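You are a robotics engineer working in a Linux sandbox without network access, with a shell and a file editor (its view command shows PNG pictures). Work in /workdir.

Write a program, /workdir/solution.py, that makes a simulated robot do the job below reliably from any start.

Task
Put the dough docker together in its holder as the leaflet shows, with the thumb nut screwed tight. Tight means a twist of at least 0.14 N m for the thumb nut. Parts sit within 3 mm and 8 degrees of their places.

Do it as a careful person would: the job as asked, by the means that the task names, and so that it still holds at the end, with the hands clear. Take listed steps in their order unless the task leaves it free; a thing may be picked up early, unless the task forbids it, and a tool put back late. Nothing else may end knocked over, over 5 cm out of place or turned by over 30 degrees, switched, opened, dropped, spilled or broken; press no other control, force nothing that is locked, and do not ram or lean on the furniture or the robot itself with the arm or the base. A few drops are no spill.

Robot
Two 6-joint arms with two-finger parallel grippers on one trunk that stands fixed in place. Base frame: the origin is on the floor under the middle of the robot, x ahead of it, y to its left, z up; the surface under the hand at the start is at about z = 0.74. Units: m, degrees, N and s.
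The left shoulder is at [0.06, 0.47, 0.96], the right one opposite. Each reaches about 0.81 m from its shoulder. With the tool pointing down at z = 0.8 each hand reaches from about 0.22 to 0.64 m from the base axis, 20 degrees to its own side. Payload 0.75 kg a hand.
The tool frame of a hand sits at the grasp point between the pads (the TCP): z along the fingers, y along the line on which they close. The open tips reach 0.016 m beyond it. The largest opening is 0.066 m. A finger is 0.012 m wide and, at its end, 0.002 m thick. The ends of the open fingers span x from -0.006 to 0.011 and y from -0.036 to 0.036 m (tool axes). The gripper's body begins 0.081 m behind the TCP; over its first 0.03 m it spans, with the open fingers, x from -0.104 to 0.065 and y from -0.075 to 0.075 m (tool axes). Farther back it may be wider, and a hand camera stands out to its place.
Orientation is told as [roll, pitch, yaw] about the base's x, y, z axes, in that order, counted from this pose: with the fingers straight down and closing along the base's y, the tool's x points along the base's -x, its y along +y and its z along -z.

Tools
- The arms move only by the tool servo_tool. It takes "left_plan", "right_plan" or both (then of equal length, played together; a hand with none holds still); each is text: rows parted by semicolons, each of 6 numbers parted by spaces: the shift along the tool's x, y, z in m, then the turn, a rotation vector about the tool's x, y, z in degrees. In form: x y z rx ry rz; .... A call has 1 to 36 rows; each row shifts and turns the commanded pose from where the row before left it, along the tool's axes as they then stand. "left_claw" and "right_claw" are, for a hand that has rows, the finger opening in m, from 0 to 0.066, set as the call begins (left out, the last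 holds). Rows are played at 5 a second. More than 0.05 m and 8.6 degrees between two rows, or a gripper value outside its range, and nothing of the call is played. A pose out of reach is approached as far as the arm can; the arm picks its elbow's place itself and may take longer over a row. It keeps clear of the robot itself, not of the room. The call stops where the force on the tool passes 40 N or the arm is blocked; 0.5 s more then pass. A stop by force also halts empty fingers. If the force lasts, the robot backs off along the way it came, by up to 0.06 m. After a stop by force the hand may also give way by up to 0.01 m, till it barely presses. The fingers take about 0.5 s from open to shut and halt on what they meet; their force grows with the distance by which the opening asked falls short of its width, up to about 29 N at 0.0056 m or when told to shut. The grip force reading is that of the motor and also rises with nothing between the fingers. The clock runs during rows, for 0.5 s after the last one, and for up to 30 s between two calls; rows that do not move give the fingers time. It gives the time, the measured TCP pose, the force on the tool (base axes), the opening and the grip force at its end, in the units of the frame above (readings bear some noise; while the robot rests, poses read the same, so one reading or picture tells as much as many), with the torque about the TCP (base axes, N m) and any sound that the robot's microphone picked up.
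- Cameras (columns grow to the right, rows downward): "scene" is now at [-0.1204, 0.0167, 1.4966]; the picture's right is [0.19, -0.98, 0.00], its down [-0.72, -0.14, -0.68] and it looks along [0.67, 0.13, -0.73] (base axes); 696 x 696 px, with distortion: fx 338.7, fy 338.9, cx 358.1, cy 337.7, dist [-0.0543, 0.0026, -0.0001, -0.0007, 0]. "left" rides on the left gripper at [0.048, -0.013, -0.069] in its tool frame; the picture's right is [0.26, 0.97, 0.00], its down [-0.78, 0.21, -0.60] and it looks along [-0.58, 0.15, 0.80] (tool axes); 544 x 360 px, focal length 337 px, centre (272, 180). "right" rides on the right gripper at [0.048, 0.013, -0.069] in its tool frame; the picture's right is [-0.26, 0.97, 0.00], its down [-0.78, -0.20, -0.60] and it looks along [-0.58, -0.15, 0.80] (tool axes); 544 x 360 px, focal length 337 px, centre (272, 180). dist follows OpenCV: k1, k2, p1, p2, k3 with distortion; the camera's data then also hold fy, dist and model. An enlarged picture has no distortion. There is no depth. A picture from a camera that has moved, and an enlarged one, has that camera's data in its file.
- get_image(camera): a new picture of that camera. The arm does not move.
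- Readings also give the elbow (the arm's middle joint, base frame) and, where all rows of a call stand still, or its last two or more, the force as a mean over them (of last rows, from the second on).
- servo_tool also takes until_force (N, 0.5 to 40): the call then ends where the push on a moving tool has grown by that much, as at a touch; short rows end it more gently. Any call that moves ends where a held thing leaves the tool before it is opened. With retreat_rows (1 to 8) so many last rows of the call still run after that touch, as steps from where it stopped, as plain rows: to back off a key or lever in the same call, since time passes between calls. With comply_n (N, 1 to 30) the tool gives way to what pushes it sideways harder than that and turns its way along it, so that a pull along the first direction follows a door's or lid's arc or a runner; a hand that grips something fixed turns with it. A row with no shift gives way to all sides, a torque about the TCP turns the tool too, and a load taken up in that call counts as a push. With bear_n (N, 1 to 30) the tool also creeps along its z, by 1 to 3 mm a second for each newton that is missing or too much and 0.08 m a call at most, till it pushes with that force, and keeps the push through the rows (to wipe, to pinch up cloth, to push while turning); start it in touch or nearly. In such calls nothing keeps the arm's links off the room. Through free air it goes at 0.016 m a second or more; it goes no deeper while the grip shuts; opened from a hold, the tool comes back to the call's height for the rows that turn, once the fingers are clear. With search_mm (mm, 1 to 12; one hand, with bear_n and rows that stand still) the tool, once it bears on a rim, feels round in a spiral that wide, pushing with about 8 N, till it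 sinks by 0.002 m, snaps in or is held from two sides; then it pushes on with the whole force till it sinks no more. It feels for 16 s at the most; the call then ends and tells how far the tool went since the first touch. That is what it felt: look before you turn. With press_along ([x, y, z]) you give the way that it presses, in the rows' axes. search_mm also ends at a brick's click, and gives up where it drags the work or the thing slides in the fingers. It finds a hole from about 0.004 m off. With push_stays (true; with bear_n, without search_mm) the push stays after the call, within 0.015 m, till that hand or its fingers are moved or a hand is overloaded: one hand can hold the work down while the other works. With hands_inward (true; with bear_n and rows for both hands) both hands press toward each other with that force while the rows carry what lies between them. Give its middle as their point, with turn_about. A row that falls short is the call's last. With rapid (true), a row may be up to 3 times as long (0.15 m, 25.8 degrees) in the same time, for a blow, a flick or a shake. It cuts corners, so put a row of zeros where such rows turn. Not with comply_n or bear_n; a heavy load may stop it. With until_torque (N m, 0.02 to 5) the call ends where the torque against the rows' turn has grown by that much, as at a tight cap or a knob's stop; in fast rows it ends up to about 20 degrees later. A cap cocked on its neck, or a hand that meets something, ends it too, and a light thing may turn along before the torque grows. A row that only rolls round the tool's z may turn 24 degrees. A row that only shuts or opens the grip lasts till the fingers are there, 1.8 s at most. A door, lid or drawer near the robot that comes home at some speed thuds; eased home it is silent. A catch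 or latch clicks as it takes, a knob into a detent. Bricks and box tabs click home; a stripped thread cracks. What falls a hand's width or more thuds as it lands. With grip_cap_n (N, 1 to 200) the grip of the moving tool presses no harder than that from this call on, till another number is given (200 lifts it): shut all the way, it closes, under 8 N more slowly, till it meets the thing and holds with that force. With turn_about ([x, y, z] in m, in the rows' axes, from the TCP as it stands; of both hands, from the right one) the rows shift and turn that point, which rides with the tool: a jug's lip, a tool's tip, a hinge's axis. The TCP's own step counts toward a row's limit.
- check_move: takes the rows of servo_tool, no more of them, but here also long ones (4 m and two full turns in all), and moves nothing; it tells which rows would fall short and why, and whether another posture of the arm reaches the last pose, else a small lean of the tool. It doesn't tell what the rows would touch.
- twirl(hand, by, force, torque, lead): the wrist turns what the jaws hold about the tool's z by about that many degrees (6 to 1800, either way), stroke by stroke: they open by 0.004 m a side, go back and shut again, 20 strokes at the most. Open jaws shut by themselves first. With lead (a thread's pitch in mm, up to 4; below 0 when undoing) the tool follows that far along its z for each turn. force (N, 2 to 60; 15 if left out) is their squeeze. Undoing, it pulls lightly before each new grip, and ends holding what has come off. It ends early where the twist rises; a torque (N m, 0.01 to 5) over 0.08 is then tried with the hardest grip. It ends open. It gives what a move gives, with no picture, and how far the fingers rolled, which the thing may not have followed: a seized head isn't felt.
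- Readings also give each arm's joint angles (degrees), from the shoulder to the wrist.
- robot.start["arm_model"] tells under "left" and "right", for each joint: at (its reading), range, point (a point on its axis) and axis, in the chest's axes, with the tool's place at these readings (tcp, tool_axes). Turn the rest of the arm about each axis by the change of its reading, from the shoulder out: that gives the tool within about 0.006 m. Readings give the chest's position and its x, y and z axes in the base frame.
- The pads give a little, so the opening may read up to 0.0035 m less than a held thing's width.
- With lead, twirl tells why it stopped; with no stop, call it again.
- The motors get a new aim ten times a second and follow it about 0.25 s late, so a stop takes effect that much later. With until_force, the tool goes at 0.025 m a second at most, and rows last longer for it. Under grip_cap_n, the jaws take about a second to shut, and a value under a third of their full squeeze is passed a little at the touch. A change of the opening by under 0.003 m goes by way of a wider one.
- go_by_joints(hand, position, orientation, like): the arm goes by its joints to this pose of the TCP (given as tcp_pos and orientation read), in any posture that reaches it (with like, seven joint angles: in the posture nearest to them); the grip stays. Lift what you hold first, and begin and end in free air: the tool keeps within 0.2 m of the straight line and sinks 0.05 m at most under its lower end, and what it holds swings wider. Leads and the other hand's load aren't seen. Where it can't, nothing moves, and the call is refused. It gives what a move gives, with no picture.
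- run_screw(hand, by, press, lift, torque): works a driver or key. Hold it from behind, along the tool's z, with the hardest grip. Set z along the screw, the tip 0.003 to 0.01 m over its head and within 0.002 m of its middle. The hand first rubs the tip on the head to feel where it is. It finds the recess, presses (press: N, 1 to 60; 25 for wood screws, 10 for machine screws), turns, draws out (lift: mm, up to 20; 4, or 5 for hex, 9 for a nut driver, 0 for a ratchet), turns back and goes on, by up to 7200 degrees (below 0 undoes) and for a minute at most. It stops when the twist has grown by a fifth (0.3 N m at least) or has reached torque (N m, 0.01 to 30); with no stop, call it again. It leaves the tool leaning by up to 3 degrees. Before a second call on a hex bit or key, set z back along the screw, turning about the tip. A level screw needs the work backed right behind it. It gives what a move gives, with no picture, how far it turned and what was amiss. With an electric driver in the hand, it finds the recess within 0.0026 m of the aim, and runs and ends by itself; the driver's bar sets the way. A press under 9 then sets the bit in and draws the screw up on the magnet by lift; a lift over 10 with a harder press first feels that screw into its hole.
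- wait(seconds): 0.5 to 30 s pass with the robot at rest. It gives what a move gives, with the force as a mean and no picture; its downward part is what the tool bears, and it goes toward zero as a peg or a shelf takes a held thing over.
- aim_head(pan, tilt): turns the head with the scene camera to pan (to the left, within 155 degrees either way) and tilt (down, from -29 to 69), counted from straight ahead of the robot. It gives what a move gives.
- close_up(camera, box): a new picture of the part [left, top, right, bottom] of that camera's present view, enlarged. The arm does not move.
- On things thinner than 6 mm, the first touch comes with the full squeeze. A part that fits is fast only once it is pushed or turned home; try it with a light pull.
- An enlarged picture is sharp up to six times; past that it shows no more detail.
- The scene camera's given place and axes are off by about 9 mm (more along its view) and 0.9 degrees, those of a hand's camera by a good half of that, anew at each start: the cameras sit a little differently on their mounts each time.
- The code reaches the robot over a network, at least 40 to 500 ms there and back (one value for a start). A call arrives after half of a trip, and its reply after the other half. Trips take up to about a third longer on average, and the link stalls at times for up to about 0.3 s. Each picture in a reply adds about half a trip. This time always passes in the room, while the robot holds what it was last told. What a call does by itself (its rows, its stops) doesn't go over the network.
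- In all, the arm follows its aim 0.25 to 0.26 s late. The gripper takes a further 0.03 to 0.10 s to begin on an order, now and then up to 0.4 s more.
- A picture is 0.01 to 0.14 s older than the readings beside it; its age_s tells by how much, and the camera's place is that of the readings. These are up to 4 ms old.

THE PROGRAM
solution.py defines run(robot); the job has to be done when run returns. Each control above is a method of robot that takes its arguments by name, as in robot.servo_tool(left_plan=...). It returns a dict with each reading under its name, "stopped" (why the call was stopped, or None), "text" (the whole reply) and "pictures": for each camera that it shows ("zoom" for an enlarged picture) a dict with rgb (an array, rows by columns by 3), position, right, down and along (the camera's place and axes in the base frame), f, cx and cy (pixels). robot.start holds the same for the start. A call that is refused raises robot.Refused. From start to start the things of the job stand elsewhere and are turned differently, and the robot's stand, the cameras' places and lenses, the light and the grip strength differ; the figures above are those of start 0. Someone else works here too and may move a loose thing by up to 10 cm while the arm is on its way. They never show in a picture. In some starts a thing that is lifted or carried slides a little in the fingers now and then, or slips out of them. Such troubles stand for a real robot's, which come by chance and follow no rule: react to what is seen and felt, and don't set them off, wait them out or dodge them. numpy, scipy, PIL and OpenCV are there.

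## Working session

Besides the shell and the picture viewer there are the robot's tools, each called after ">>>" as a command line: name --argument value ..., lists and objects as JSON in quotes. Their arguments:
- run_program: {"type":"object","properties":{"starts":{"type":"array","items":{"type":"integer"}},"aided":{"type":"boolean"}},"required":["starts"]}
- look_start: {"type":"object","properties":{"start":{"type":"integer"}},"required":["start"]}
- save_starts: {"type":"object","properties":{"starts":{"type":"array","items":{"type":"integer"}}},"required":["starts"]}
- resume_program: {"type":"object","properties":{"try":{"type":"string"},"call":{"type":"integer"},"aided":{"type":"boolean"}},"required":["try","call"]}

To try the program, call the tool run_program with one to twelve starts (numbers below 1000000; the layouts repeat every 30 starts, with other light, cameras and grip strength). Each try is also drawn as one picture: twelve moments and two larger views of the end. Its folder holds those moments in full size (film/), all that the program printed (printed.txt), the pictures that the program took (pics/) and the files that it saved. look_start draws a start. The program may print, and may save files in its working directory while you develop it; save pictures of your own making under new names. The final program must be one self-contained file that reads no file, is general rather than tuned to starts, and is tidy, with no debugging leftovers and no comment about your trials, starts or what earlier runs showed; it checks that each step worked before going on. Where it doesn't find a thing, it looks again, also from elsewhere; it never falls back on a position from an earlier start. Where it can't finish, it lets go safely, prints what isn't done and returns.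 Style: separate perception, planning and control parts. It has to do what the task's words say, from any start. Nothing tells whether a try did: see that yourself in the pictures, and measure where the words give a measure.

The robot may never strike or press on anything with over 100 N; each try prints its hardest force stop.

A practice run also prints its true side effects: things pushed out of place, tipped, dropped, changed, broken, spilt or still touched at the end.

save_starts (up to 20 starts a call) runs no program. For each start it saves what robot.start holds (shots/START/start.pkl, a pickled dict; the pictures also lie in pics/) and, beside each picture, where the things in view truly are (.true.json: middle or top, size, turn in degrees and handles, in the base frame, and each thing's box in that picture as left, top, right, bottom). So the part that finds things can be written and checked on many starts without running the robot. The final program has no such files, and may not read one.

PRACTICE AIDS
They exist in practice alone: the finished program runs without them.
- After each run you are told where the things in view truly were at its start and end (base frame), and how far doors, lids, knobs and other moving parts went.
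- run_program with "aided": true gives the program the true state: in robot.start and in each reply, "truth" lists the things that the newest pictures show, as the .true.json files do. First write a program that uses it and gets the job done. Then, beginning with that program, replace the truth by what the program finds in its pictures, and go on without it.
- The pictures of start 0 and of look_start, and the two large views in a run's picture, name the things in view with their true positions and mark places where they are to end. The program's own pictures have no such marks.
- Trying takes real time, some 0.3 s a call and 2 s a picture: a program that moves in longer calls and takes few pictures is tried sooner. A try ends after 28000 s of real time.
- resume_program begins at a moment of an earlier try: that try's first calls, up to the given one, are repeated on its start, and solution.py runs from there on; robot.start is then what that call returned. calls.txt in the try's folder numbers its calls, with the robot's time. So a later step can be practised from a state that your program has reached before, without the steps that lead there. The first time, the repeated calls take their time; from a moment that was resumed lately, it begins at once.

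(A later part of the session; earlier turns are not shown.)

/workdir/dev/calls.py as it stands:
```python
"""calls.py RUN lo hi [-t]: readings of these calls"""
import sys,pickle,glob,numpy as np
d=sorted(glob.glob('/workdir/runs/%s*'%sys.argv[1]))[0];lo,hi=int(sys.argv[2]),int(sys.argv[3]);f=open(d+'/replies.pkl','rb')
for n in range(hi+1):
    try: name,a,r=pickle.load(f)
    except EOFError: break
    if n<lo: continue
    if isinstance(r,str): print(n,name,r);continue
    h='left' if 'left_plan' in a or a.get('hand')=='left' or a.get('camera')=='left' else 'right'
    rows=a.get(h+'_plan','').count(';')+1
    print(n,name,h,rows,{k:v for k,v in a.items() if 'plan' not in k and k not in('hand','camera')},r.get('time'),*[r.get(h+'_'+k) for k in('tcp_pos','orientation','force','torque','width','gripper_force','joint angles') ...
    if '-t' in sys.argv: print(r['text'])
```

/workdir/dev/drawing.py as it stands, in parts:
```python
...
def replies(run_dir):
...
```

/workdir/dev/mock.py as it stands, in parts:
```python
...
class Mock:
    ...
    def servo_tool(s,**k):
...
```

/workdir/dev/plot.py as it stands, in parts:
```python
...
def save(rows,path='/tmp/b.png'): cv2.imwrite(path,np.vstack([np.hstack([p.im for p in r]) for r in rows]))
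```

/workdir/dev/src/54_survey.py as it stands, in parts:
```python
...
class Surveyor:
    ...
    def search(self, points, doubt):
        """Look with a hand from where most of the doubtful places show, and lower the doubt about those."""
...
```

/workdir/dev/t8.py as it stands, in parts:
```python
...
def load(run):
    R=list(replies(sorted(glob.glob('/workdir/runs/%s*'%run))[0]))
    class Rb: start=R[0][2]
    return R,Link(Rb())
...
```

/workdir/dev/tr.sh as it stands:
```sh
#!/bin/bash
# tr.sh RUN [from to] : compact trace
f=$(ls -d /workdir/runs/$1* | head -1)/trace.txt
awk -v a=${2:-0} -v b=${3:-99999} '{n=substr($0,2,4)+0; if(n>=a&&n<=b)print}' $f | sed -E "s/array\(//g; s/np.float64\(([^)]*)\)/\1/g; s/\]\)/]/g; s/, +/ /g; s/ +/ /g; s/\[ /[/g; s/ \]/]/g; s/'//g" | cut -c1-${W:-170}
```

```bash
cd /workdir; W=140; export W; dev/tr.sh 025_start73 205 232 | grep -v "^\[[0-9]* [0-9.]*\] + "; echo; dev/tr.sh 025_start73 390 462 | grep -v "^\[[0-9]* [0-9.]*\] + "
```

```text
[205 395.5] === part 4 wheel spacer [604.5 115.6 744.9] left heading 165.0 tilt 25.0 station 110.0 0.0 cost 0.3
[207 398.6] tip 0.65 ([453.6 23.1 922.6] [-2.2 0.2 -4.9] [3.5 -0.2]) {flanks: 0.61 face: 0.44 cone: 0.91}
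[209 400.6] tip 0.66 ([455.2 26.5 921.] [-0.6 3.7 -6.5] [1.3 -0.]) {flanks: 0.57 face: 0.59 cone: 0.81}
[211 404.7] tip 0.66 ([452.9 22.4 922.6] [-2.3 -4.2 1.5] [4.1 -2.1]) {flanks: 0.75 face: 0.44 cone: 0.81}
[213 406.7] tip 0.63 ([455. 26. 922.4] [-0.3 -0.5 1.4] [2.7 -0.3]) {flanks: 0.43 face: 0.59 cone: 0.84}
[215 410.3] tip 0.64 ([454.3 22.5 927.4] [-0.7 -3.5 4.9] [-1.2 -2.3]) {flanks: 0.46 face: 1.0 cone: 0.44}
[215 410.3] TROUBLE the axles tip cant be made out
[215 410.3] === part 4 wheel spacer [604.5 115.6 744.9] left heading 165.0 tilt 25.0 station 155.0 0.0 cost 0.3
[219 424.7] tip 0.82 ([459.2 26.4 932.4] [11.8 0.5 -0.6] [0.3 -3.1]) {flanks: 0.89 face: 0.94 cone: 0.62}
[221 428.5] tip 0.87 ([457.7 22.9 929.6] [-1.5 -3.6 -2.9] [0.2 -4.1]) {flanks: 0.93 face: 0.94 cone: 0.75}
[222 428.5] fit pin wheel 0.73 ([1.3 1.2 0.4] [0.4 -4.5] 5.0) {pins: 0.6 bore: 0.92 rim: 0.87}
[222 428.5] stack 4 -0.3
[222 428.5] axle [457.7 21.9 930.] [-0.4 -4.7] q [-51.9 45.5 51.6 12.8 61. 148.9]
[224 433.3] fit wheel spacer 0.97 ([5.5 -3.5 -4.8] [0.4 -3.8] 0.0) {bore: 1.0 rim: 1.0 foot: 0.87 exit: 0.83}
[225 435.9] miss [-1.9 2.8 -2.] F [-1.6 1.1 0.6]
[226 436.9] miss [1.8 -2. -0.1] F [-6.3 4.6 1.9]
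[227 437.9] miss [0.8 -1.3 -0.9] F [-5.5 3.6 0.5]
[228 437.9] fit wheel spacer 0.95 ([0.7 0.5 1.4] [0.2 -4.8] 0.0) {bore: 1.0 rim: 1.0 foot: 0.86 exit: 0.69}
[229 439.1] miss [-1.9 2.2 -0.4] F [-7.7 6.2 3.0]
[230 440.2] miss [-1.6 1.8 -0.5] F [-7.9 5.7 15.3]
[231 441.2] eased [-1.1 1.5 -0.4] [-13.1 9.9 10.4]
[232 444.0] grip wheel spacer 19.5 9.6 [-4.1 4.9 8.1]

[392 764.1] fit wheel spacer 0.94 ([3.2 1.9 0.5] [-3.8 -2.1] -0.0) {bore: 1.0 rim: 1.0 foot: 0.81 exit: 0.67}
[393 766.0] miss [-0.2 -0.1 -1.7] F [1.0 0.5 1.4]
[394 766.0] fit wheel spacer 0.99 ([0.6 -1.3 -0.4] [-4.9 -1.8] 0.0) {bore: 1.0 rim: 1.0 exit: 0.92}
[395 767.9] miss [1. 0.4 -0.4] F [2.4 0.2 0.3]
[396 768.9] miss [1.8 -0.9 1.] F [-7.7 -3.0 2.0]
[397 769.9] miss [1.7 0.6 1.8] F [3.0 1.2 1.8]
[399 773.8] grip wheel spacer 19.5 9.5 [4.0 1.8 4.3]
[404 787.7] fit wheel spacer 1.0 ([-0.2 -0.6 0.2] [-1.6 -0.8] 0.0) {bore: 1.0 rim: 1.0 exit: 1.0}
[405 789.3] miss [-1.1 -0.2 0.6] F [1.0 1.4 1.6]
[406 790.3] miss [-0.6 -0.6 -1.7] F [0.9 -1.1 1.1]
[407 791.9] on tip [0.7 1.4 -0.9] [-0.8 -0.6 5.4]
[408 793.3] on tip [0.2 1.5 -3.] [-3.8 -4.9 7.1]
[408 793.3] on axle 3.0 1.5
[410 794.9] fit wheel spacer 1.0 ([-0.2 -0.2 0.4] [3.2 2.6] -0.0) {bore: 1.0 rim: 1.0 foot: 1.0 exit: 1.0}
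[411 796.6] miss [1. 0.1 1.9] F [4.3 5.9 -0.2]
[412 797.6] miss [-2.7 0.6 1.4] F [-0.3 -1.2 -2.7]
[413 798.6] miss [-0.7 0.5 3.] F [3.0 5.6 0.0]
[414 800.5] on tip [-0.3 0.6 -1.4] [-1.3 -0.1 7.3]
[414 800.5] on axle 1.4 0.7
[416 802.2] fit wheel spacer 1.0 ([-0.1 -0. 0.] [-2.1 -1.4] -0.0) {bore: 1.0 rim: 1.0 foot: 1.0 exit: 1.0}
[417 803.8] miss [0.1 -1.5 0.6] F [0.8 1.6 1.9]
[418 804.8] miss [-0.2 0.2 -0.] F [1.0 1.4 2.6]
[419 806.2] on tip [0.6 0.8 -1.2] [0.0 -0.9 4.7]
[420 807.5] on tip [1.2 1.5 -2.2] [-0.2 -1.8 7.6]
[420 807.5] on axle 2.2 1.9
[421 809.1] TROUBLE the wheel spacer does not go on the axle
[426 825.1] lower 6.0 [1.6 2. 7.1] [-2.6 -2.7 2.4]
[427 826.1] lower 3.5 [1.1 1.7 5.6] [0.0 1.2 1.3]
[428 827.1] lower 1.0 [-0.2 -0.7 -0.7] [-0.5 -1.0 1.5]
[429 828.1] lower -1.5 [1.5 1. 0.9] [-2.9 -3.4 1.9]
[430 829.1] lower -4.0 [0.5 0.6 -4.2] [-2.2 -3.0 2.6]
[431 830.1] lower -6.5 [1.2 1.3 -4.3] [-3.3 -5.2 8.4]
[435 834.0] fit wheel spacer 0.99 ([2. 0.9 -1.1] [-5.3 0.7] -0.0) {bore: 1.0 rim: 1.0 foot: 1.0 exit: 0.92}
[437 842.4] === part 10 wheel spacer [332.1 28.2 744.9] left heading 235.0 tilt 20.0 station 155.0 0.0 cost 0.1
[441 852.2] tip 0.8 ([457.2 23.1 929.7] [-1.1 0.9 -1.6] [-0.2 -4.5]) {flanks: 0.93 face: 0.75 cone: 0.75}
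[442 852.2] fit pin wheel 0.69 ([0.7 0. -0.4] [1.4 -4.5] 1.2) {pins: 0.65 bore: 1.0 rim: 0.7}
[442 852.2] stack 10 0.4
[442 852.2] axle [457.1 22.5 929.6] [-0.1 -4.5] q [-51.5 50. 43.2 9.3 69.9 151.8]
[444 858.2] fit wheel spacer 0.9 ([4.4 13.7 2.4] [-0.1 -0.6] -0.0) {bore: 1.0 rim: 1.0 exit: 0.0}
[445 860.1] miss [-0.5 0.1 0.1] F [-0.7 1.6 1.2]
[446 860.1] fit wheel spacer 0.99 ([-1.4 -2. -0.8] [-1.3 -3.1] 0.0) {bore: 1.0 rim: 1.0 foot: 0.94 exit: 1.0}
[447 861.3] miss [1. -0.7 1.4] F [-2.9 6.6 1.8]
[448 862.3] miss [-1.3 -0.3 -0.7] F [2.9 -4.8 10.8]
[449 863.3] eased [-0.7 -0.3 0.7] [-3.5 5.6 1.2]
[450 865.9] grip wheel spacer 19.5 10.2 [0.0 -0.9 3.3]
[454 873.9] fit wheel spacer 0.92 ([0.5 -0.9 -0.7] [-1.2 -4.] 0.0) {bore: 0.81 rim: 0.98 foot: 1.0 exit: 0.92}
[455 875.5] miss [-0.1 -0.3 1.1] F [0.1 -2.3 1.6]
[456 877.1] on tip [0.6 -0.4 -3.2] [4.5 -6.5 0.8]
[457 878.6] on tip [-0. 1.1 -14.4] [1.9 -1.4 1.2]
[458 878.6] fit wheel spacer 0.72 ([-0.2 -0.3 0.2] [-0.7 -5.] -0.0) {bore: 0.47 rim: 1.0 foot: 1.0 exit: 0.15}
[458 878.6] on axle 14.2 0.8
[459 880.0] down [-0.7 -0. -42.6] [0.4 -0.8 1.7] 19.5
[461 883.1] === part 11 pin wheel [511.9 45.5 746.] left heading 75.0 tilt 35.0 station 165.6 0.0 cost 4.1
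```

```bash
cd /workdir; W=140; export W; dev/tr.sh 025_start66 420 490 | grep -v "^\[[0-9]* [0-9.]*\] + "; echo; dev/tr.sh 025_start76 262 345 | grep -v "^\[[0-9]* [0-9.]*\] + "
```

```text
[420 805.4] down [-0.9 0.3 -30.9] [-0.8 1.8 2.7] 32.0
[422 808.6] === part 12 end bush [291. 42.9 745.5] left heading 265.0 tilt 15.0 station 110.0 0.0 cost 0.4
[424 809.9] tip 0.91 ([402.3 125. 929.6] [-0.9 0.4 -0.2] [1. -1.4]) {face: 0.91 cone: 0.84 flanks: 1.0}
[425 809.9] fit pin wheel 0.74 ([-0.7 0.3 -0.7] [4.5 -2.7] 0.2) {pins: 0.7 rim: 0.79}
[425 809.9] stack 12 0.8
[425 809.9] axle [402.8 124.6 929.1] [3.7 -2.4] q [-42.1 28.9 76.7 -8.1 61. -148.9]
[428 820.4] fit end bush 0.94 ([5.6 2.8 -1.4] [-2. -0.9] -0.0) {exit: 0.92 rim: 1.0 bore: 1.0 foot: 0.54}
[429 822.3] miss [-0.8 -1.3 -0.1] F [-0.1 -0.5 1.6]
[430 822.3] fit end bush 0.94 ([0.5 -0.8 0.5] [-2. -0.8] 0.0) {exit: 1.0 rim: 1.0 bore: 1.0 foot: 0.46}
[431 823.7] miss [-1.4 2.6 0.] F [-2.4 7.0 5.1]
[432 824.7] miss [0.5 -0.2 0.2] F [-3.9 8.0 4.4]
[433 827.4] grip end bush 26.3 10.2 [-2.0 2.7 9.3]
[438 839.2] fit end bush 0.97 ([-1.3 1.5 -0.9] [4.3 -3.5] 0.0) {exit: 1.0 rim: 1.0 bore: 0.91}
[439 841.0] miss [-0.4 0.6 -0.5] F [1.0 -0.7 1.7]
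[440 842.5] on tip [0.8 -0.8 -3.1] [-0.9 1.1 8.5]
[440 842.5] on axle 3.1 1.1
[442 844.1] fit end bush 0.92 ([0. 0.1 1.3] [5.1 -5.6] 0.0) {exit: 0.92 rim: 1.0 bore: 0.81}
[443 845.9] miss [0.6 0.8 1.6] F [3.2 -2.9 -0.2]
[444 847.7] on tip [0.7 -0.4 -3.1] [-4.4 2.8 7.8]
[444 847.7] on axle 3.1 0.8
[446 849.4] fit end bush 0.92 ([-0. 0.4 0.1] [5.6 -4.9] 0.0) {exit: 0.86 rim: 1.0 bore: 0.84}
[447 851.2] miss [-0. 0.4 -1.2] F [3.6 -3.4 -0.2]
[448 852.8] on tip [0.3 -0.1 -3.4] [-1.3 1.9 8.1]
[448 852.8] on axle 3.4 0.3
[449 854.5] TROUBLE the end bush does not go on the axle
[453 863.2] lower 6.0 [-1.1 -0.1 4.2] [0.2 1.8 1.3]
[454 864.2] lower 3.5 [0.1 -0.4 2.5] [1.9 -0.7 0.5]
[455 865.3] lower 1.0 [0.4 -0.3 2.5] [-4.4 2.5 0.7]
[456 866.4] lower -1.5 [-0.1 0.3 -0.5] [-5.6 3.2 4.6]
[457 867.5] lower -4.0 [1.6 -0.9 -0.8] [-8.3 5.4 7.2]
[461 872.3] fit end bush 0.98 ([-2.2 -0.1 -4.] [0.4 -3.5] 0.0) {exit: 0.85 rim: 1.0 bore: 1.0}
[462 874.1] === part 12 end bush [509.5 159.8 745.5] left heading 55.0 tilt 20.0 station 155.0 0.0 cost 0.1
[466 885.1] tip 0.82 ([403. 123.7 933.] [0.2 -0.9 3.9] [-1.3 -1.7]) {face: 1.0 cone: 0.69 flanks: 0.75}
[467 885.1] fit pin wheel 0.73 ([-1.9 -0.6 -2.9] [3.3 -0.7] 0.2) {pins: 0.75 rim: 0.69}
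[467 885.1] stack 12 2.9
[467 885.1] axle [402.9 123.6 931.2] [2.9 -0.6] q [-48.6 26.2 82.2 9.7 53.3 152.2]
[470 896.6] fit end bush 0.97 ([-0.2 3.4 -4.6] [-0.1 -3.7] 0.0) {exit: 0.75 rim: 1.0 bore: 1.0}
[471 898.6] miss [-1.9 1. -2.7] F [-3.3 2.0 1.2]
[472 900.2] miss [0.5 -1.2 -1.4] F [-4.0 2.6 1.0]
[473 900.2] fit end bush 1.0 ([1. 1.7 1.1] [0.6 -3.8] 0.0) {exit: 1.0 rim: 1.0 bore: 1.0}
[474 901.5] miss [-1.7 0.9 0.6] F [-6.8 4.1 3.8]
[475 902.6] miss [-0.6 -0. 0.5] F [-1.4 1.2 14.4]
[476 903.6] eased [-1. 0.2 0.8] [-8.5 5.3 5.0]
[477 906.1] grip end bush 26.5 10.1 [-2.4 1.9 4.0]
[482 919.6] fit end bush 0.86 ([-1.8 0.9 -0.4] [4.4 -0.7] -0.0) {exit: 0.77 rim: 1.0 bore: 0.69}
[483 921.4] miss [-0.6 0.2 -0.5] F [0.7 -1.5 1.5]
[484 923.0] on tip [0.5 -0.6 -4.1] [-1.3 0.9 6.4]
[485 924.2] on tip [-0.9 0.4 -13.2] [0.9 0.4 2.3]
[486 924.2] fit end bush 0.8 ([0.3 -0.1 1.8] [6.4 2.2] -0.0) {exit: 0.29 rim: 0.87 bore: 0.94}
[486 924.2] on axle 11.4 0.9
[487 925.4] down [-0.8 -0.9 -20.] [-1.6 0.8 3.0] 26.3
[489 928.2] === part 13 thumb nut [447.5 202.2 750.] left heading 10.0 tilt 15.0 station 20.0 180.0 cost 0.6

[262 520.1] down [0.7 -0.7 -69.5] [1.0 -0.1 1.8] 32.1
[265 529.3] === part 8 wheel spacer [545. -176.3 744.9] right heading 290.0 tilt 20.0 station 210.0 0.0 cost 1.5
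[269 539.3] tip 0.93 ([442.3 23.2 934.3] [-0.7 2.5 -3.8] [1.1 -4.1]) {face: 1.0 flanks: 0.96 cone: 0.84}
[270 539.3] fit pin wheel 0.7 ([0.1 -0.8 1.4] [2.6 -3.1] -0.2) {rim: 0.87 pins: 0.6}
[270 539.3] stack 8 -1.4
[270 539.3] axle [442.7 22.6 935.] [1.4 -3.4] q [55. 57.5 28.2 -8.4 77.1 -154.5]
[273 550.9] fit wheel spacer 0.92 ([8.7 6.2 3.2] [-0. -0.9] -0.0) {bore: 1.0 rim: 1.0 exit: 0.25}
[274 553.3] miss [-2.1 -2.3 -4.] F [-5.6 -1.8 0.6]
[275 554.8] miss [1. 0.4 -1.8] F [-4.8 -2.5 0.4]
[276 554.8] fit wheel spacer 0.96 ([-0. -0.9 0.2] [0.4 -1.9] 0.0) {bore: 1.0 rim: 1.0 foot: 1.0 exit: 0.62}
[277 556.5] miss [-2. -1.1 -0.3] F [-1.2 -0.7 2.0]
[278 557.5] miss [-0.9 -0.7 -0.6] F [1.3 1.1 3.4]
[279 558.5] miss [-0.9 -0.6 -0.6] F [-7.6 -3.2 3.7]
[281 562.2] grip wheel spacer 20.3 9.7 [-4.9 -1.7 0.8]
[286 575.0] fit wheel spacer 0.92 ([-0.9 0.1 -0.5] [2. -4.] 0.0) {bore: 0.97 rim: 0.92 foot: 1.0 exit: 0.77}
[287 576.2] miss [-1.3 -0.5 1.2] F [-1.2 -3.1 -0.1]
[288 577.2] miss [-0.6 -2.4 -7.9] F [3.3 3.0 6.6]
[289 578.3] miss [-1.3 -2.4 -7.8] F [-3.8 -4.1 -0.3]
[291 580.9] on tip [-0.8 -1.1 -11.1] [4.5 5.2 10.4]
[292 580.9] fit wheel spacer 0.55 ([1.7 0.2 4.5] [4.3 -7.8] 0.0) {bore: 0.16 rim: 0.8 exit: 0.69}
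[292 580.9] on axle 6.6 0.8
[294 583.0] fit wheel spacer 0.55 ([1.6 -0.2 4.2] [-5.1 -11.2] 0.0) {bore: 0.22 rim: 1.0 foot: 0.0 exit: 0.67}
[295 584.5] miss [-1.8 -0.6 -3.7] F [-5.7 -8.0 -2.0]
[296 585.5] miss [3.7 2. -5.1] F [2.4 3.6 4.0]
[297 586.5] miss [-0.5 1.4 -0.4] F [-6.2 -7.2 -2.2]
[299 589.2] on tip [0. -0.2 1.2] [-4.5 -5.3 1.8]
[300 590.4] on tip [0.4 -1. -3.9] [-5.7 -8.3 1.8]
[301 591.9] on tip [1. 0.3 -4.1] [-4.9 -7.6 6.6]
[302 593.3] on tip [0. 0.3 -9.1] [2.9 3.2 6.6]
[303 594.3] on tip [-1.4 -1.8 -13.9] [6.4 8.7 1.6]
[304 594.3] fit wheel spacer 0.16 ([-1.4 2.2 -1.9] [-1.4 -7.4] 0.0) {bore: 0.32 rim: 0.0 foot: 0.0 exit: 0.58}
[305 594.3] fit wheel spacer 0.16 ([-2.6 -4.7 17.] [-1.8 -7.1] 0.0) {bore: 0.0 rim: 0.22 foot: 0.2 exit: 0.45}
[307 596.4] fit wheel spacer 0.1 ([-1.1 -1.3 1.4] [-2.6 -8.9] -0.0) {bore: 0.03 rim: 0.18 foot: 0.15 exit: 0.0}
[308 596.4] fit wheel spacer 0.15 ([-4.2 -9.5 6.9] [-2.1 -8.3] -0.0) {bore: 0.04 rim: 0.12 foot: 0.1 exit: 0.55}
[308 596.4] TROUBLE the wheel spacer has slipped
[313 612.8] lower 6.0 [-1.1 0.9 9.9] [-3.4 -6.0 6.0]
[317 616.2] fit wheel spacer 0.12 ([4. -7.2 9.7] [3. 3.8] 0.0) {bore: 0.22 rim: 0.06 foot: 0.0 exit: 0.31}
[318 617.9] TROUBLE the wheel spacer is not where it was left
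[323 624.8] survey 0 0 0 0
[323 624.8] === part 8 wheel spacer [329.6 20.4 744.9] left heading 235.0 tilt 20.0 station 155.0 0.0 cost 0.2
[327 639.0] tip 0.83 ([448.3 20.6 932.7] [1.5 0.5 1.4] [-1.3 -1.8]) {face: 0.78 flanks: 0.96 cone: 0.75}
[328 639.0] fit pin wheel 0.7 ([-0. -0.3 -0.8] [1. -0.5] 0.2) {rim: 0.8 pins: 0.63}
[328 639.0] stack 8 0.8
[328 639.0] axle [448.2 20.5 932.4] [-0.8 -1.3] q [-52.6 48.4 46. 9.8 68.3 150.1]
[330 644.3] fit wheel spacer 0.86 ([5.3 -0.3 1.2] [-0.4 -0.2] -0.0) {bore: 1.0 rim: 1.0 foot: 0.57 exit: 0.15}
[331 646.5] miss [0.1 -1.9 -0.7] F [-1.2 2.2 0.4]
[332 646.5] fit wheel spacer 0.96 ([0.2 -0.9 0.] [-0.4 -0.7] 0.0) {bore: 1.0 rim: 1.0 foot: 0.71 exit: 0.92}
[333 647.7] miss [-0.8 0.5 0.3] F [-1.4 3.0 1.8]
[334 648.7] miss [-0.2 -0.6 -0.1] F [-0.2 -0.2 0.7]
[335 651.3] grip wheel spacer 20.0 10.0 [-0.9 2.6 2.7]
[339 657.8] fit wheel spacer 0.94 ([-0.2 0.2 -0.7] [-1.4 -0.9] -0.0) {bore: 1.0 rim: 0.94 foot: 1.0 exit: 0.77}
[340 659.4] miss [-1.6 0.1 0.8] F [-0.1 -0.4 2.4]
[341 660.4] miss [1. 0.6 -0.8] F [-0.1 -0.1 1.7]
[342 661.4] miss [0.3 0.5 -1.6] F [-2.8 4.8 -1.0]
[343 663.0] on tip [-1.1 -0.4 -4.9] [0.6 -0.9 1.6]
[344 664.4] on tip [-0.2 -0.9 -12.] [0.8 -0.7 1.6]
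[345 664.4] fit wheel spacer 0.76 ([0.4 0.3 0.2] [-0.9 -2.1] 0.0) {bore: 0.62 rim: 0.94 foot: 1.0 exit: 0.23}
[345 664.4] on axle 11.8 0.6
```

```bash
cd /workdir; cat dev/misses.py | head -40; ls dev/*.py; python3 dev/calls.py 025_start76 285 292 | cut -c1-230
```

```text
import sys,glob,re,pickle,numpy as np
def nums(s): return [float(x) for x in re.findall(r'-?\d+\.?\d*',s.replace('np.float64',''))]
R=[]
for d in sorted(glob.glob('/workdir/runs/%s*'%sys.argv[1])):
    f=open(d+'/replies.pkl','rb');J=[]
    while True:
        try: e=pickle.load(f)
        except EOFError: break
        h='left' if 'left_plan' in e[1] else 'right'
        J.append(None if isinstance(e[2],str) else e[2].get(h+'_joint angles'))
    prev=-5;k=0;nut=False
    for l in open(d+'/trace.txt'):
        n=int(l[1:5]);t=l[14:].strip()
        if 'part 13' in t: nut=True
        if t.startswith('miss'):
            k=k+1 if n==prev+1 else 0; prev=n; v=nums(t)
            R.append((J[n][3],k,np.linalg.norm(v[:3]),nut,v[2],v[5]))
R=np.array(R,float)
for nut in (0,1):
  for a,b in ((0,18),(18,22),(22,26),(26,32),(32,45),(45,70),(70,100),(100,170)):
    s='nut' if nut else '   '
    for k in range(3):
        r=R[(R[:,0]>=a)&(R[:,0]<b)&(R[:,1]==k)&(R[:,3]==nut)]
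        if len(r): s+=' | n %3d p50 %.1f p90 %.1f max %4.1f'%(len(r),*np.percentile(r[:,2],[50,90,100]))
    print(a,b,s)
dev/an5.py
dev/ba.py
dev/calls.py
dev/dims.py
dev/drawing.py
dev/drops.py
dev/e1.py
dev/e2.py
dev/e3.py
dev/e4.py
dev/e5.py
dev/ed.py
dev/ends.py
dev/fing.py
dev/fing2.py
dev/grips.py
dev/harness.py
dev/hook_dump.py
dev/hook_dump2.py
dev/ins.py
dev/joints.py
dev/lib.py
dev/load.py
dev/meas.py
dev/misses.py
dev/mock.py
dev/mont.py
dev/nuts.py
dev/pics.py
dev/plot.py
dev/replay.py
dev/sv.py
dev/t1.py
dev/t10.py
dev/t11.py
dev/t12.py
dev/t13.py
dev/t14.py
dev/t15.py
dev/t2.py
dev/t20.py
dev/t21.py
dev/t22.py
dev/t23.py
dev/t24.py
dev/t25.py
dev/t3.py
dev/t4.py
dev/t5.py
dev/t6.py
dev/t7.py
dev/t8.py
dev/t9.py
dev/texts.py
dev/tries.py
dev/truths.py
dev/vis.py
dev/x1.py
dev/x2.py
dev/x3.py
dev/x30.py
dev/x31.py
dev/x32.py
dev/x4.py
dev/x5.py
dev/xcommon.py
dev/yaws.py
285 servo_tool right 10 {} 575.0 [0.4372, 0.0175, 0.9681] [-3.5, 19.5, -151.1] [-4.0, -5.5, -2.6] [0.12, -0.01, 0.01] 0.0203 9.5 [53.9, 44.1, 0.0, 41.7, -5.1, 75.0, -155.2] 
286 close_up right 1 {'box': [164, 82, 357, 209]} None 
287 servo_tool right 2 {} 576.2 [0.4388, 0.019, 0.9603] [-2.6, 19.7, -150.7] [-1.2, -3.1, -0.1] [0.0, -0.02, -0.01] 0.0203 10.0 [54.1, 44.9, 0.0, 41.7, -6.0, 74.4, -155.0] 
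288 servo_tool right 2 {} 577.2 [0.4395, 0.0173, 0.9512] [-2.1, 19.3, -151.1] [3.3, 3.0, 6.6] [-0.07, 0.04, 0.0] 0.0203 10.3 [54.1, 45.1, 0.0, 42.9, -6.5, 73.6, -154.4] 
289 servo_tool right 2 {} 578.3 [0.439, 0.0173, 0.9513] [-2.4, 19.1, -150.8] [-3.8, -4.1, -0.3] [0.03, -0.03, 0.0] 0.0203 9.8 [54.0, 45.1, 0.0, 43.0, -5.9, 73.6, -154.9] 
290 servo_tool right 2 {} 579.3 [0.4379, 0.0192, 0.9581] [-2.7, 19.4, -150.8] [-4.0, -8.2, -2.5] [0.09, -0.07, 0.0] 0.0203 9.8 [54.1, 45.0, 0.0, 41.8, -5.8, 74.4, -154.9] 
291 servo_tool right 5 {} 580.9 [0.4394, 0.0186, 0.9415] [-2.3, 19.3, -150.8] [4.5, 5.2, 10.4] [-0.12, 0.04, -0.03] 0.0196 9.9 [54.1, 45.2, 0.0, 44.6, -6.3, 71.7, -154.5] 
292 close_up right 1 {'box': [164, 85, 355, 211]} None 
```

```bash
cd /workdir; cat > dev/kicks.py <<'E'
import sys,pickle,glob,re,numpy as np
W=lambda a:(a+15)%30-15
def nums(s): return [float(x) for x in re.findall(r'-?\d+\.?\d*',s.replace('np.float64',''))]
rows=[]
for d in sorted(sum([glob.glob('/workdir/runs/%s*'%a) for a in sys.argv[1:]],[])):
    f=open(d+'/replies.pkl','rb');T=[];E=[]
    while True:
        try: e=pickle.load(f)
        except EOFError: break
        T.append([] if isinstance(e[2],str) else e[2].get('truth') or [])
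        if not isinstance(e[2],str): e[2].pop('pictures',None)
        E.append(e)
    def wy(n,z0,z1):
        c=[t for t in T[n] if t['name']=='pin wheel' and z0<t['centre'][2]<z1]
        if not c: return None
        return max(c,key=lambda t:t['centre'][2])
    kind=None
    for l in open(d+'/trace.txt'):
        n=int(l[1:5]); t=l[14:]
        if '=== part' in t: kind='pin wheel' in t; idx=int(t.split()[2]); hand='left' if 'left' in t else 'right'; tilt=float(re.search(r'tilt (\S+)',t).group(1))
        elif kind and t.strip().startswith('down'):
            z=0.7949+0.02175*(idx//2)
            later=[wy(k,z-.005,z+.005) for k in range(n+1,len(T))];later=[y for y in later if y is not None]
            a=wy(n,z-.005,1); v=nums(t)
            if not a or not later: continue
            r0,r1=E[n][2],E[n+1][2]
            rows.append((idx,W(later[0]['yaw']-a['yaw']),W(a['yaw']),W(later[-1]['yaw']),(a['centre'][2]-z)*1000,a['tilt'],hand,tilt,v[:2],v[3:6],r0[hand+'_orientation'],r0[hand+'_torque'][2],np.round(np.array(r1[hand+'_orientation'])-r0[hand+'_orientation'],1),d[-11:],n))
rows.sort(key=lambda r:(r[0],r[1]))
for r in rows: print('%2d kick %5.1f before %4.1f end %5.1f fall %3.0f tilt %4.1f %s %2.0f'%(*r[:6],r[6][0],r[7]),*r[8:])
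E
python3 dev/kicks.py 025 > /tmp/k.txt; awk '$1<=7' /tmp/k.txt | cut -c1-170
```

```text
 1 kick  -6.0 before  2.0 end  -4.0 fall  76 tilt  2.0 r 30 [-1.6, 0.8] [0.4, 2.2, 2.0] [-0.4, 29.9, -105.1] -0.01 [ 0.1 -0.4 -0.1] 025_start72 155
 1 kick  -2.0 before -1.0 end  -4.0 fall  75 tilt  1.0 l 20 [-0.5, 0.1] [-1.0, -1.3, 0.8] [1.1, 22.4, 106.2] -0.06 [ 0.2 -0.5 -0.1] 025_start78 176
 1 kick  -1.0 before  2.0 end   0.0 fall  75 tilt  1.0 l 20 [-0.9, 0.1] [1.7, -0.6, 1.9] [-1.0, 19.8, 105.4] -0.01 [0.3 0.4 0.1] 025_start61 151
 1 kick  -1.0 before  2.0 end   0.0 fall  76 tilt  2.0 r 30 [0.6, -0.7] [0.9, 0.4, 1.5] [-1.0, 30.4, -104.8] 0.01 [0.1 0.  0. ] 025_start67 87
 1 kick  -1.0 before  2.0 end   1.0 fall  76 tilt  1.0 l 20 [0.2, 0.1] [-1.9, 0.8, 2.3] [1.1, 20.1, 105.2] -0.06 [-0.1  0.1  0.1] 025_start69 82
 1 kick  -1.0 before  4.0 end   3.0 fall  75 tilt  2.0 r 30 [-0.8, -0.1] [1.4, 1.4, 1.7] [-2.2, 32.6, -106.0] 0.08 [0.1 0.  0.2] 025_start76 81
 1 kick   0.0 before -1.0 end  -1.0 fall  74 tilt  1.0 l 20 [0.6, 0.6] [0.6, -1.1, 0.4] [0.7, 21.3, 166.0] -0.01 [-0.2  0.2 -0.1] 025_start60 140
 1 kick   0.0 before  0.0 end  -2.0 fall  76 tilt  2.0 r 30 [0.0, 0.4] [0.8, 1.5, 2.3] [0.1, 30.9, -106.1] 0.02 [0.1 0.  0.2] 025_start63 94
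 1 kick   0.0 before  0.0 end   1.0 fall  77 tilt  1.0 l 25 [-0.8, -0.3] [-0.6, -0.9, 1.0] [0.0, 25.0, 104.7] 0.02 [0.  0.  0.2] 025_start65 137
 1 kick   0.0 before  0.0 end   2.0 fall  75 tilt  2.0 l 20 [-1.9, -0.1] [-2.3, 1.6, 2.2] [0.4, 19.3, 105.9] -0.07 [ 0.3 -0.1  0.1] 025_start66 144
 1 kick   3.0 before -2.0 end   1.0 fall  74 tilt  1.0 r 20 [-0.2, -0.2] [1.3, 1.7, 1.7] [3.5, 21.1, -103.5] 0.01 [-0.3 -0.2  0. ] 025_start68 104
 1 kick   3.0 before  4.0 end   8.0 fall  73 tilt  1.0 l 20 [-2.0, 0.2] [-0.1, 0.4, 2.1] [-2.4, 16.8, 104.8] 0.01 [ 0.1 -0.1  0. ] 025_start73 154
 3 kick  -5.0 before  2.0 end  -4.0 fall  54 tilt  3.0 l 20 [-0.4, -0.5] [1.4, -1.5, 1.3] [-1.4, 20.8, 105.2] -0.07 [ 0.1 -0.1  0.1] 025_start61 202
 3 kick  -3.0 before  2.0 end  -1.0 fall  56 tilt  2.0 l 25 [-0.1, -0.5] [2.7, -3.4, 1.8] [-4.0, 28.8, 102.3] -0.06 [ 0.2 -0.3  0.1] 025_start76 133
 3 kick  -1.0 before  1.0 end  -2.0 fall  53 tilt  2.0 l 25 [0.6, 0.6] [1.5, -1.2, 2.0] [-2.2, 24.3, 103.9] -0.03 [ 0.4 -0.1  0.1] 025_start63 201
 3 kick  -1.0 before  1.0 end   0.0 fall  58 tilt  2.0 r 30 [1.4, -0.4] [2.3, 2.4, 2.4] [-0.8, 27.7, -104.8] 0.02 [-0.2 -0.4 -0.1] 025_start67 142
 3 kick   0.0 before  0.0 end   1.0 fall  52 tilt  2.0 l 25 [-1.8, -0.7] [-1.7, 1.2, 1.7] [0.4, 28.7, 105.1] -0.08 [-0.1 -0.2 -0.1] 025_start65 190
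 3 kick   0.0 before  2.0 end   2.0 fall  55 tilt  0.0 l 20 [-0.4, -0.3] [0.7, 0.8, 2.6] [0.5, 20.8, 105.7] -0.04 [ 0.1 -0.1  0. ] 025_start69 129
 3 kick   0.0 before  4.0 end   5.0 fall  54 tilt  1.0 l 20 [-2.4, -0.7] [-0.9, 0.0, 1.8] [-3.6, 21.0, 103.2] -0.03 [ 0.  -0.1  0. ] 025_start72 206
 3 kick   0.0 before -1.0 end  -2.0 fall  53 tilt  1.0 l 20 [-0.3, 0.1] [1.0, -1.8, 1.1] [1.0, 24.3, 106.4] -0.02 [-0.2 -0.3 -0.2] 025_start78 223
 3 kick   2.0 before  1.0 end   5.0 fall  55 tilt  1.0 l 20 [-2.6, -0.7] [-1.2, 0.6, 3.2] [1.2, 19.4, 106.7] -0.08 [-0.1  0.   0.1] 025_start66 188
 3 kick   3.0 before  5.0 end   9.0 fall  54 tilt  1.0 l 20 [-2.0, -0.3] [-0.2, 0.3, 1.4] [-2.4, 16.4, 105.3] -0.04 [-0.1  0.1  0. ] 025_start73 203
 3 kick   4.0 before -1.0 end   3.0 fall  53 tilt  1.0 l 20 [-0.2, 0.6] [0.0, -1.7, 1.5] [0.5, 22.3, 167.1] 0.05 [-0.1  0.2  0. ] 025_start60 193
 3 kick   6.0 before -2.0 end   5.0 fall  54 tilt  1.0 r 25 [0.3, -0.6] [0.4, 0.4, 1.6] [4.6, 27.1, -102.8] 0.0 [0.2 0.  0.7] 025_start68 150
 5 kick  -7.0 before -3.0 end -11.0 fall  35 tilt  1.0 l 25 [2.6, 0.8] [2.5, -0.8, 2.5] [1.8, 29.6, 106.2] -0.04 [ 0.4 -0.1  0.2] 025_start67 200
 5 kick  -4.0 before  2.0 end  -2.0 fall  35 tilt  2.0 l 25 [0.3, -0.7] [2.0, -2.2, 2.2] [-3.2, 25.5, 103.1] -0.01 [ 0.2 -0.2  0.4] 025_start76 185
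 5 kick  -2.0 before -2.0 end  -4.0 fall  34 tilt  2.0 l 20 [1.3, 0.8] [1.0, -0.8, 1.8] [0.1, 23.7, 105.6] -0.04 [0.4 0.1 0.1] 025_start78 267
 5 kick  -1.0 before  2.0 end   1.0 fall  34 tilt  3.0 l 20 [0.4, 0.1] [0.6, -0.5, 1.3] [-1.8, 16.6, 105.1] 0.0 [-0.1  0.   0. ] 025_start61 252
 5 kick   0.0 before -1.0 end   0.0 fall  32 tilt  1.0 l 20 [-0.9, -0.8] [-1.1, -1.3, 2.6] [0.6, 20.6, 166.4] 0.04 [0.  0.3 0. ] 025_start60 248
 5 kick   0.0 before -1.0 end   0.0 fall  30 tilt  0.0 l 25 [-1.7, -0.2] [-0.3, -0.4, 2.4] [-0.1, 24.1, 105.0] -0.08 [0.1 0.2 0. ] 025_start68 197
 5 kick   1.0 before -2.0 end   1.0 fall  30 tilt  1.0 r 20 [-2.1, 0.3] [0.5, 1.3, 2.5] [2.9, 21.5, -164.2] -0.07 [0.2 0.  0.1] 025_start65 245
 5 kick   2.0 before  2.0 end   4.0 fall  31 tilt  1.0 l 20 [-0.1, 0.4] [0.4, -1.0, 0.9] [0.8, 21.7, 105.5] -0.01 [ 0.  -0.1  0. ] 025_start69 174
 5 kick   3.0 before  4.0 end   7.0 fall  31 tilt  2.0 l 20 [-2.4, -0.6] [-2.0, 1.7, 2.3] [-2.2, 20.2, 104.1] -0.05 [-0.5  0.  -0.2] 025_start72 253
 5 kick   4.0 before  4.0 end   8.0 fall  29 tilt  1.0 l 25 [-0.7, 0.1] [-0.3, -1.3, 0.9] [-5.5, 30.8, 163.9] 0.03 [-0.5 -0.6 -0.3] 025_start73 270
 5 kick   7.0 before  0.0 end  10.0 fall  33 tilt  7.0 l 20 [-1.9, -0.2] [-3.1, 2.1, 3.2] [1.4, 20.8, 106.0] -0.06 [-0.1 -0.2 -0.1] 025_start66 242
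 5 kick   9.0 before  1.0 end   9.0 fall  35 tilt  1.0 l 25 [-1.5, 0.2] [0.1, -1.1, 1.6] [-0.3, 27.7, 104.5] -0.06 [ 0.1 -0.2  0.6] 025_start63 245
 7 kick  -1.0 before -2.0 end  -2.0 fall   9 tilt  1.0 r 20 [-0.7, 1.2] [0.0, 1.1, 1.9] [3.0, 23.2, -164.2] -0.03 [0.3 0.  0.2] 025_start65 297
 7 kick  -1.0 before  4.0 end   1.0 fall   9 tilt  1.0 l 25 [-0.7, -0.1] [0.4, -0.8, 2.0] [-5.7, 25.1, 163.2] 0.01 [0.1 0.  0. ] 025_start73 326
 7 kick   0.0 before  1.0 end   0.0 fall  12 tilt  1.0 l 25 [-1.0, -0.5] [-0.8, -0.3, 1.9] [-0.6, 26.9, 104.0] 0.0 [ 0.  -0.1  0.1] 025_start63 297
 7 kick   0.0 before -3.0 end  -4.0 fall  13 tilt  2.0 l 25 [2.6, 0.8] [3.8, -2.0, 2.7] [1.9, 29.5, 106.6] -0.03 [ 0.3 -0.1 -0.2] 025_start67 253
 7 kick   0.0 before  4.0 end   5.0 fall   7 tilt  2.0 l 20 [-1.0, 0.8] [-0.8, -1.3, 1.4] [-2.4, 14.8, 104.2] -0.02 [0.  0.  0.1] 025_start72 297
 7 kick   0.0 before  2.0 end   3.0 fall  12 tilt  2.0 l 25 [0.7, -0.7] [1.0, -0.1, 1.8] [-2.9, 24.2, 102.9] -0.03 [0.2 0.1 0.1] 025_start76 262
 7 kick   0.0 before -1.0 end  -1.0 fall  13 tilt  1.0 l 20 [0.7, -0.3] [1.4, -0.5, 0.8] [0.5, 20.5, 106.0] -0.03 [-0.1  0.1  0. ] 025_start78 322
 7 kick   1.0 before  2.0 end   4.0 fall  12 tilt  2.0 l 25 [-0.3, -0.3] [1.5, -1.1, 1.9] [-1.7, 29.3, 105.1] -0.07 [ 0.1 -0.5  0. ] 025_start61 308
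 7 kick   1.0 before  0.0 end   4.0 fall  11 tilt  1.0 l 20 [-2.1, -0.5] [-2.0, 0.1, 3.2] [1.1, 19.6, 106.2] -0.06 [-0.2  0.   0.1] 025_start66 294
 7 kick   1.0 before -1.0 end   1.0 fall  10 tilt  2.0 l 25 [-1.7, 0.1] [-1.0, 1.0, 3.0] [0.6, 26.0, 105.6] -0.03 [ 0.1 -0.2  0. ] 025_start68 250
 7 kick   1.0 before  2.0 end   3.0 fall  10 tilt  1.0 l 20 [-0.9, -0.2] [-0.8, 0.7, 2.3] [1.2, 20.7, 105.8] -0.08 [-0.1  0.5 -0.5] 025_start69 225
 7 kick   2.0 before -1.0 end   2.0 fall  10 tilt  1.0 l 20 [-1.2, -0.8] [0.0, 1.2, 2.0] [0.9, 18.5, 166.7] 0.03 [ 0.3 -0.1  0.3] 025_start60 300
```

```bash
cd /workdir; cat > dev/kicks2.py <<'E'
import sys,pickle,glob,re,numpy as np
W=lambda a:(a+15)%30-15
def nums(s): return [float(x) for x in re.findall(r'-?\d+\.?\d*',s.replace('np.float64',''))]
rows=[]
for d in sorted(sum([glob.glob('/workdir/runs/%s*'%a) for a in sys.argv[1:]],[])):
    f=open(d+'/replies.pkl','rb');T=[];E=[]
    while True:
        try: e=pickle.load(f)
        except EOFError: break
        T.append([] if isinstance(e[2],str) else e[2].get('truth') or [])
        if not isinstance(e[2],str): e[2].pop('pictures',None)
        E.append(e)
    fr=[t for t in T[0] if t['name']=='docker frame'][0]; ax=np.array(fr['centre'][:2])+[0,.096]
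    def wy(n,z0,z1):
        c=[t for t in T[n] if t['name']=='pin wheel' and z0<t['centre'][2]<z1]
        if not c: return None
        return max(c,key=lambda t:t['centre'][2])
    kind=None
    for l in open(d+'/trace.txt'):
        n=int(l[1:5]); t=l[14:]
        if '=== part' in t: kind='pin wheel' in t; idx=int(t.split()[2]); hand='left' if 'left' in t else 'right'; tilt=float(re.search(r'tilt (\S+)',t).group(1))
        elif kind and t.strip().startswith('down'):
            z=0.7949+0.02175*(idx//2)
            later=[wy(k,z-.005,z+.005) for k in range(n+1,len(T))];later=[y for y in later if y is not None]
            a=wy(n,z-.005,1); v=nums(t)
            if not a or not later: continue
            r0,r1=E[n][2],E[n+1][2]
            yaw=np.radians(r0[hand+'_orientation'][2]); Rm=np.array([[np.cos(yaw),np.sin(yaw)],[-np.sin(yaw),np.cos(yaw)]])
            tr=Rm@(np.array(a['centre'][:2])-ax)*1000; off=Rm@v[:2]; sp=Rm@(np.array(r1[hand+'_tcp_pos'][:2])-r0[hand+'_tcp_pos'][:2])*1000
            rows.append((idx,W(later[0]['yaw']-a['yaw']),*tr,*off,*sp,W(a['yaw']-r0[hand+'_orientation'][2]),r0[hand+'_orientation'][0],a['tilt'],tilt,hand=='left'))
R=np.array(rows); np.save('/tmp/kicks.npy',R)
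names='idx kick true_x true_y off_x off_y spring_x spring_y relyaw roll wtilt tilt left'.split()
S=R[R[:,0]<=5]
print(len(S),'kick sd',S[:,1].std())
for j in range(2,len(names)): print(names[j],'sd %.2f'%S[:,j].std(),'corr %.2f'%np.corrcoef(S[:,1],S[:,j])[0,1], 'abs %.2f'%np.corrcoef(abs(S[:,1]),abs(S[:,j]-np.median(S[:,j])))[0,1])
print('true_y~off_y',np.corrcoef(S[:,3],S[:,5])[0,1],'true_x~off_x',np.corrcoef(S[:,2],S[:,4])[0,1])
for r in sorted(S.tolist(),key=lambda r:r[1]):
    if abs(r[1])>=4: print(np.round(r,1))
E
python3 dev/kicks2.py 025 024 022
```

```text
84 kick sd 3.3078961396555813
true_x sd 1.54 corr -0.36 abs 0.15
true_y sd 2.11 corr -0.12 abs -0.01
off_x sd 0.72 corr 0.22 abs 0.07
off_y sd 1.07 corr 0.05 abs 0.16
spring_x sd 0.63 corr -0.12 abs 0.19
spring_y sd 0.96 corr 0.08 abs 0.21
relyaw sd 12.09 corr 0.35 abs -0.01
roll sd 2.15 corr 0.26 abs 0.05
wtilt sd 1.01 corr -0.08 abs 0.10
tilt sd 4.43 corr -0.16 abs 0.06
left sd 0.43 corr 0.18 abs 0.16
true_y~off_y -0.5401324968301612 true_x~off_x -0.5071837074391484
[  1.  -10.    0.7  -2.9  -0.3   1.3  -0.2  -1.2  -9.7  -2.8   2.   30.
   0. ]
[ 1.  -9.   2.9 -0.8 -2.2  2.1  2.3 -3.  -8.7 -2.4  1.  20.   0. ]
[ 5.  -7.   0.8  2.9  0.  -2.7  0.6  1.1 10.8  1.8  1.  25.   1. ]
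[  1.   -6.    0.7   1.2  -0.4  -1.8   1.8   2.2 -12.9  -0.4   2.   30.
   0. ]
[ 5.  -5.   2.9 -0.8 -1.6  1.9  0.3  0.2 -9.6 -2.5  1.  25.   0. ]
[  3.   -5.    0.8   2.9  -0.4   0.5   0.3   0.3 -13.2  -1.4   3.   20.
   1. ]
[  1.   -4.   -1.9  -0.6   0.7   0.2   0.   -1.1 -10.3  -0.8   0.   20.
   1. ]
[  5.   -4.    0.7   2.9  -0.7  -0.1   1.    0.8 -11.1  -3.2   2.   25.
   1. ]
[ 1.   4.  -2.9 -0.8  0.1 -0.3 -0.   0.1 11.4  0.5  0.  20.   1. ]
[ 3.   4.   1.4  1.7  0.5  0.3  0.2  0.1 12.5  1.2  1.  20.   1. ]
[ 3.   4.  -1.9 -0.4  0.3 -0.5  0.2 -0.9 11.9  0.5  1.  20.   1. ]
[ 5.   4.  -2.9 -0.8  0.7  0.1  1.2 -0.7 -9.9 -5.5  1.  25.   1. ]
[ 5.   5.   0.2 -1.  -0.5 -0.5 -0.4 -0.8 11.5  0.8  1.  20.   1. ]
[ 3.   5.  -3.1  0.3  1.1  0.9 -0.5 -0.2 14.1 -0.4  0.  20.   1. ]
[ 1.   6.   0.3 -1.  -0.3  0.   0.8  0.8 12.7 -0.3  1.  20.   1. ]
[ 3.   6.  -0.4  2.   0.5  0.4  0.5 -0.6 10.8  4.6  1.  25.   0. ]
[ 3.   7.  -2.9  0.7 -0.2  0.   0.3  0.2 11.8  0.4  1.  30.   0. ]
[ 5.   7.  -0.8 -2.9  0.3  1.9  0.6  0.3 14.   1.4  7.  20.   1. ]
[  5.    9.   -0.8  -2.9   0.6   1.4   0.1   0.5 -13.5  -0.3   1.   25.
   1. ]
```

```bash
cd /workdir; cat > dev/x40.py <<'E'
import numpy as np
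FIRST = 0.0025
def run(robot):
    s = robot.start
    h = "left" if s["left_width"] < 0.05 else "right"
    def top(r):
        c = [t for t in r.get("truth") or [] if t["name"] == "pin wheel" and t["centre"][2] > 0.78]
        t = max(c, key=lambda t: t["centre"][2]) if c else None
        return t and (np.round(t["centre"][2], 3), (t["yaw"] + 15) % 30 - 15, t["tilt"])
    print(h, s[h + "_width"], top(s))
    still = ";".join(["0 0 0 0 0 0"] * 2)
    r = robot.servo_tool(**{h + "_plan": still, h + "_claw": s[h + "_width"] + FIRST}); print(r[h + "_width"], top(r))
    r = robot.servo_tool(**{h + "_plan": still, h + "_claw": 0.046}); print(r[h + "_width"], top(r))
E
cp dev/x40.py solution.py; sed -n 153,157p runs/025_start72/calls.txt | cut -c1-200; python3 dev/calls.py 025_start72 155 156 | cut -c1-200
```

```text
153 337.2 s servo_tool
154 337.4 s close_up
155 339.6 s servo_tool
156 341.1 s servo_tool
157 343.1 s servo_tool
155 servo_tool right 6 {} 339.6 [0.4478, 0.0187, 0.889] [-0.4, 29.9, -105.1] [0.4, 2.2, 2.0] [-0.02, 0.03, -0.01] 0.0321 17.3 [47.2, 42.2, 0.0, 63.4, 18.4, 49.1, 143.2] 
156 servo_tool right 3 {'right_claw': 0.047} 341.1 [0.4495, 0.0164, 0.8856] [-0.3, 29.5, -105.2] [-0.8, -1.4, 0.5] [0.08, -0.02, -0.04] 0.0471 0.0 [47.0, 42.4, 0.0, 63.4, 18.2, 49.1, 143.1] 
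```

>>> resume_program --try "025_start72" --call 155 --aided true

```text
start 72: the program ran to its end; ended at 342 s after 2 calls; force stops 0; side effects: none; picture: runs/026_start72/film.png
truly, at the start (base frame, m): end bush middle [0.573, -0.126, 0.745], turned -110.0 degrees; pin wheel middle [0.311, -0.218, 0.746], turned -174.0 degrees; wheel spacer middle [0.315, 0.025, 0.745], turned 131.0 degrees; pin wheel middle [0.291, 0.315, 0.746], turned 110.0 degrees; wheel spacer middle [0.387, 0.186, 0.745], turned -81.0 degrees; pin wheel middle [0.558, 0.018, 0.746], turned -21.0 degrees; wheel spacer middle [0.436, 0.268, 0.745], turned -8.0 degrees; pin wheel middle [0.433, 0.105, 0.746], turned 155.0 degrees; pin wheel middle [0.575, 0.14, 0.746], turned 77.0 degrees; wheel spacer middle [0.36, -0.056, 0.745], turned -71.0 degrees; pin wheel middle [0.658, 0.233, 0.746], turned 143.0 degrees; end bush middle [0.449, -0.222, 0.745], turned -78.0 degrees; thumb nut middle [0.266, -0.314, 0.75], turned -13.0 degrees; docker frame middle [0.45, -0.076, 0.842], turned -90.0 degrees; tomato dip middle [0.39, 0.405, 0.755], turned -90.0 degrees
truly, at the end (base frame, m): pin wheel middle [0.45, 0.02, 0.795], turned -4.0 degrees; wheel spacer middle [0.315, 0.025, 0.745], turned 131.0 degrees; pin wheel middle [0.291, 0.315, 0.746], turned 110.0 degrees; wheel spacer middle [0.387, 0.186, 0.745], turned -81.0 degrees; pin wheel middle [0.538, 0.041, 0.746], turned 3.0 degrees; wheel spacer middle [0.436, 0.268, 0.745], turned -8.0 degrees; pin wheel middle [0.433, 0.105, 0.746], turned 155.0 degrees; pin wheel middle [0.575, 0.14, 0.746], turned 77.0 degrees; wheel spacer middle [0.36, -0.056, 0.745], turned -71.0 degrees; pin wheel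 middle [0.658, 0.233, 0.746], turned 143.0 degrees; end bush middle [0.449, -0.222, 0.745], turned -78.0 degrees; thumb nut middle [0.335, -0.142, 0.75], turned 62.0 degrees; docker frame middle [0.45, -0.077, 0.842], turned -90.0 degrees; dough docker leaflet middle [0.739, -0.037, 0.873], turned -91.0 degrees; pizza box front wall middle [0.31, 0.61, 0.741], turned to -0.0 degrees (shut 90.0, open 0.0); pizza box middle [0.406, 0.61, 0.741], turned -90.0 degrees
truly, parts that move: pizza box front wall turns from 90 (shut) to 0 (open) degrees: -0 at the start, -0 to -0 on the way, -0 at the end
right 0.0321 (np.float64(0.871), 2.0, 2)
0.035 (np.float64(0.795), -4.0, 1)
0.0461 (np.float64(0.795), -4.0, 1)
```

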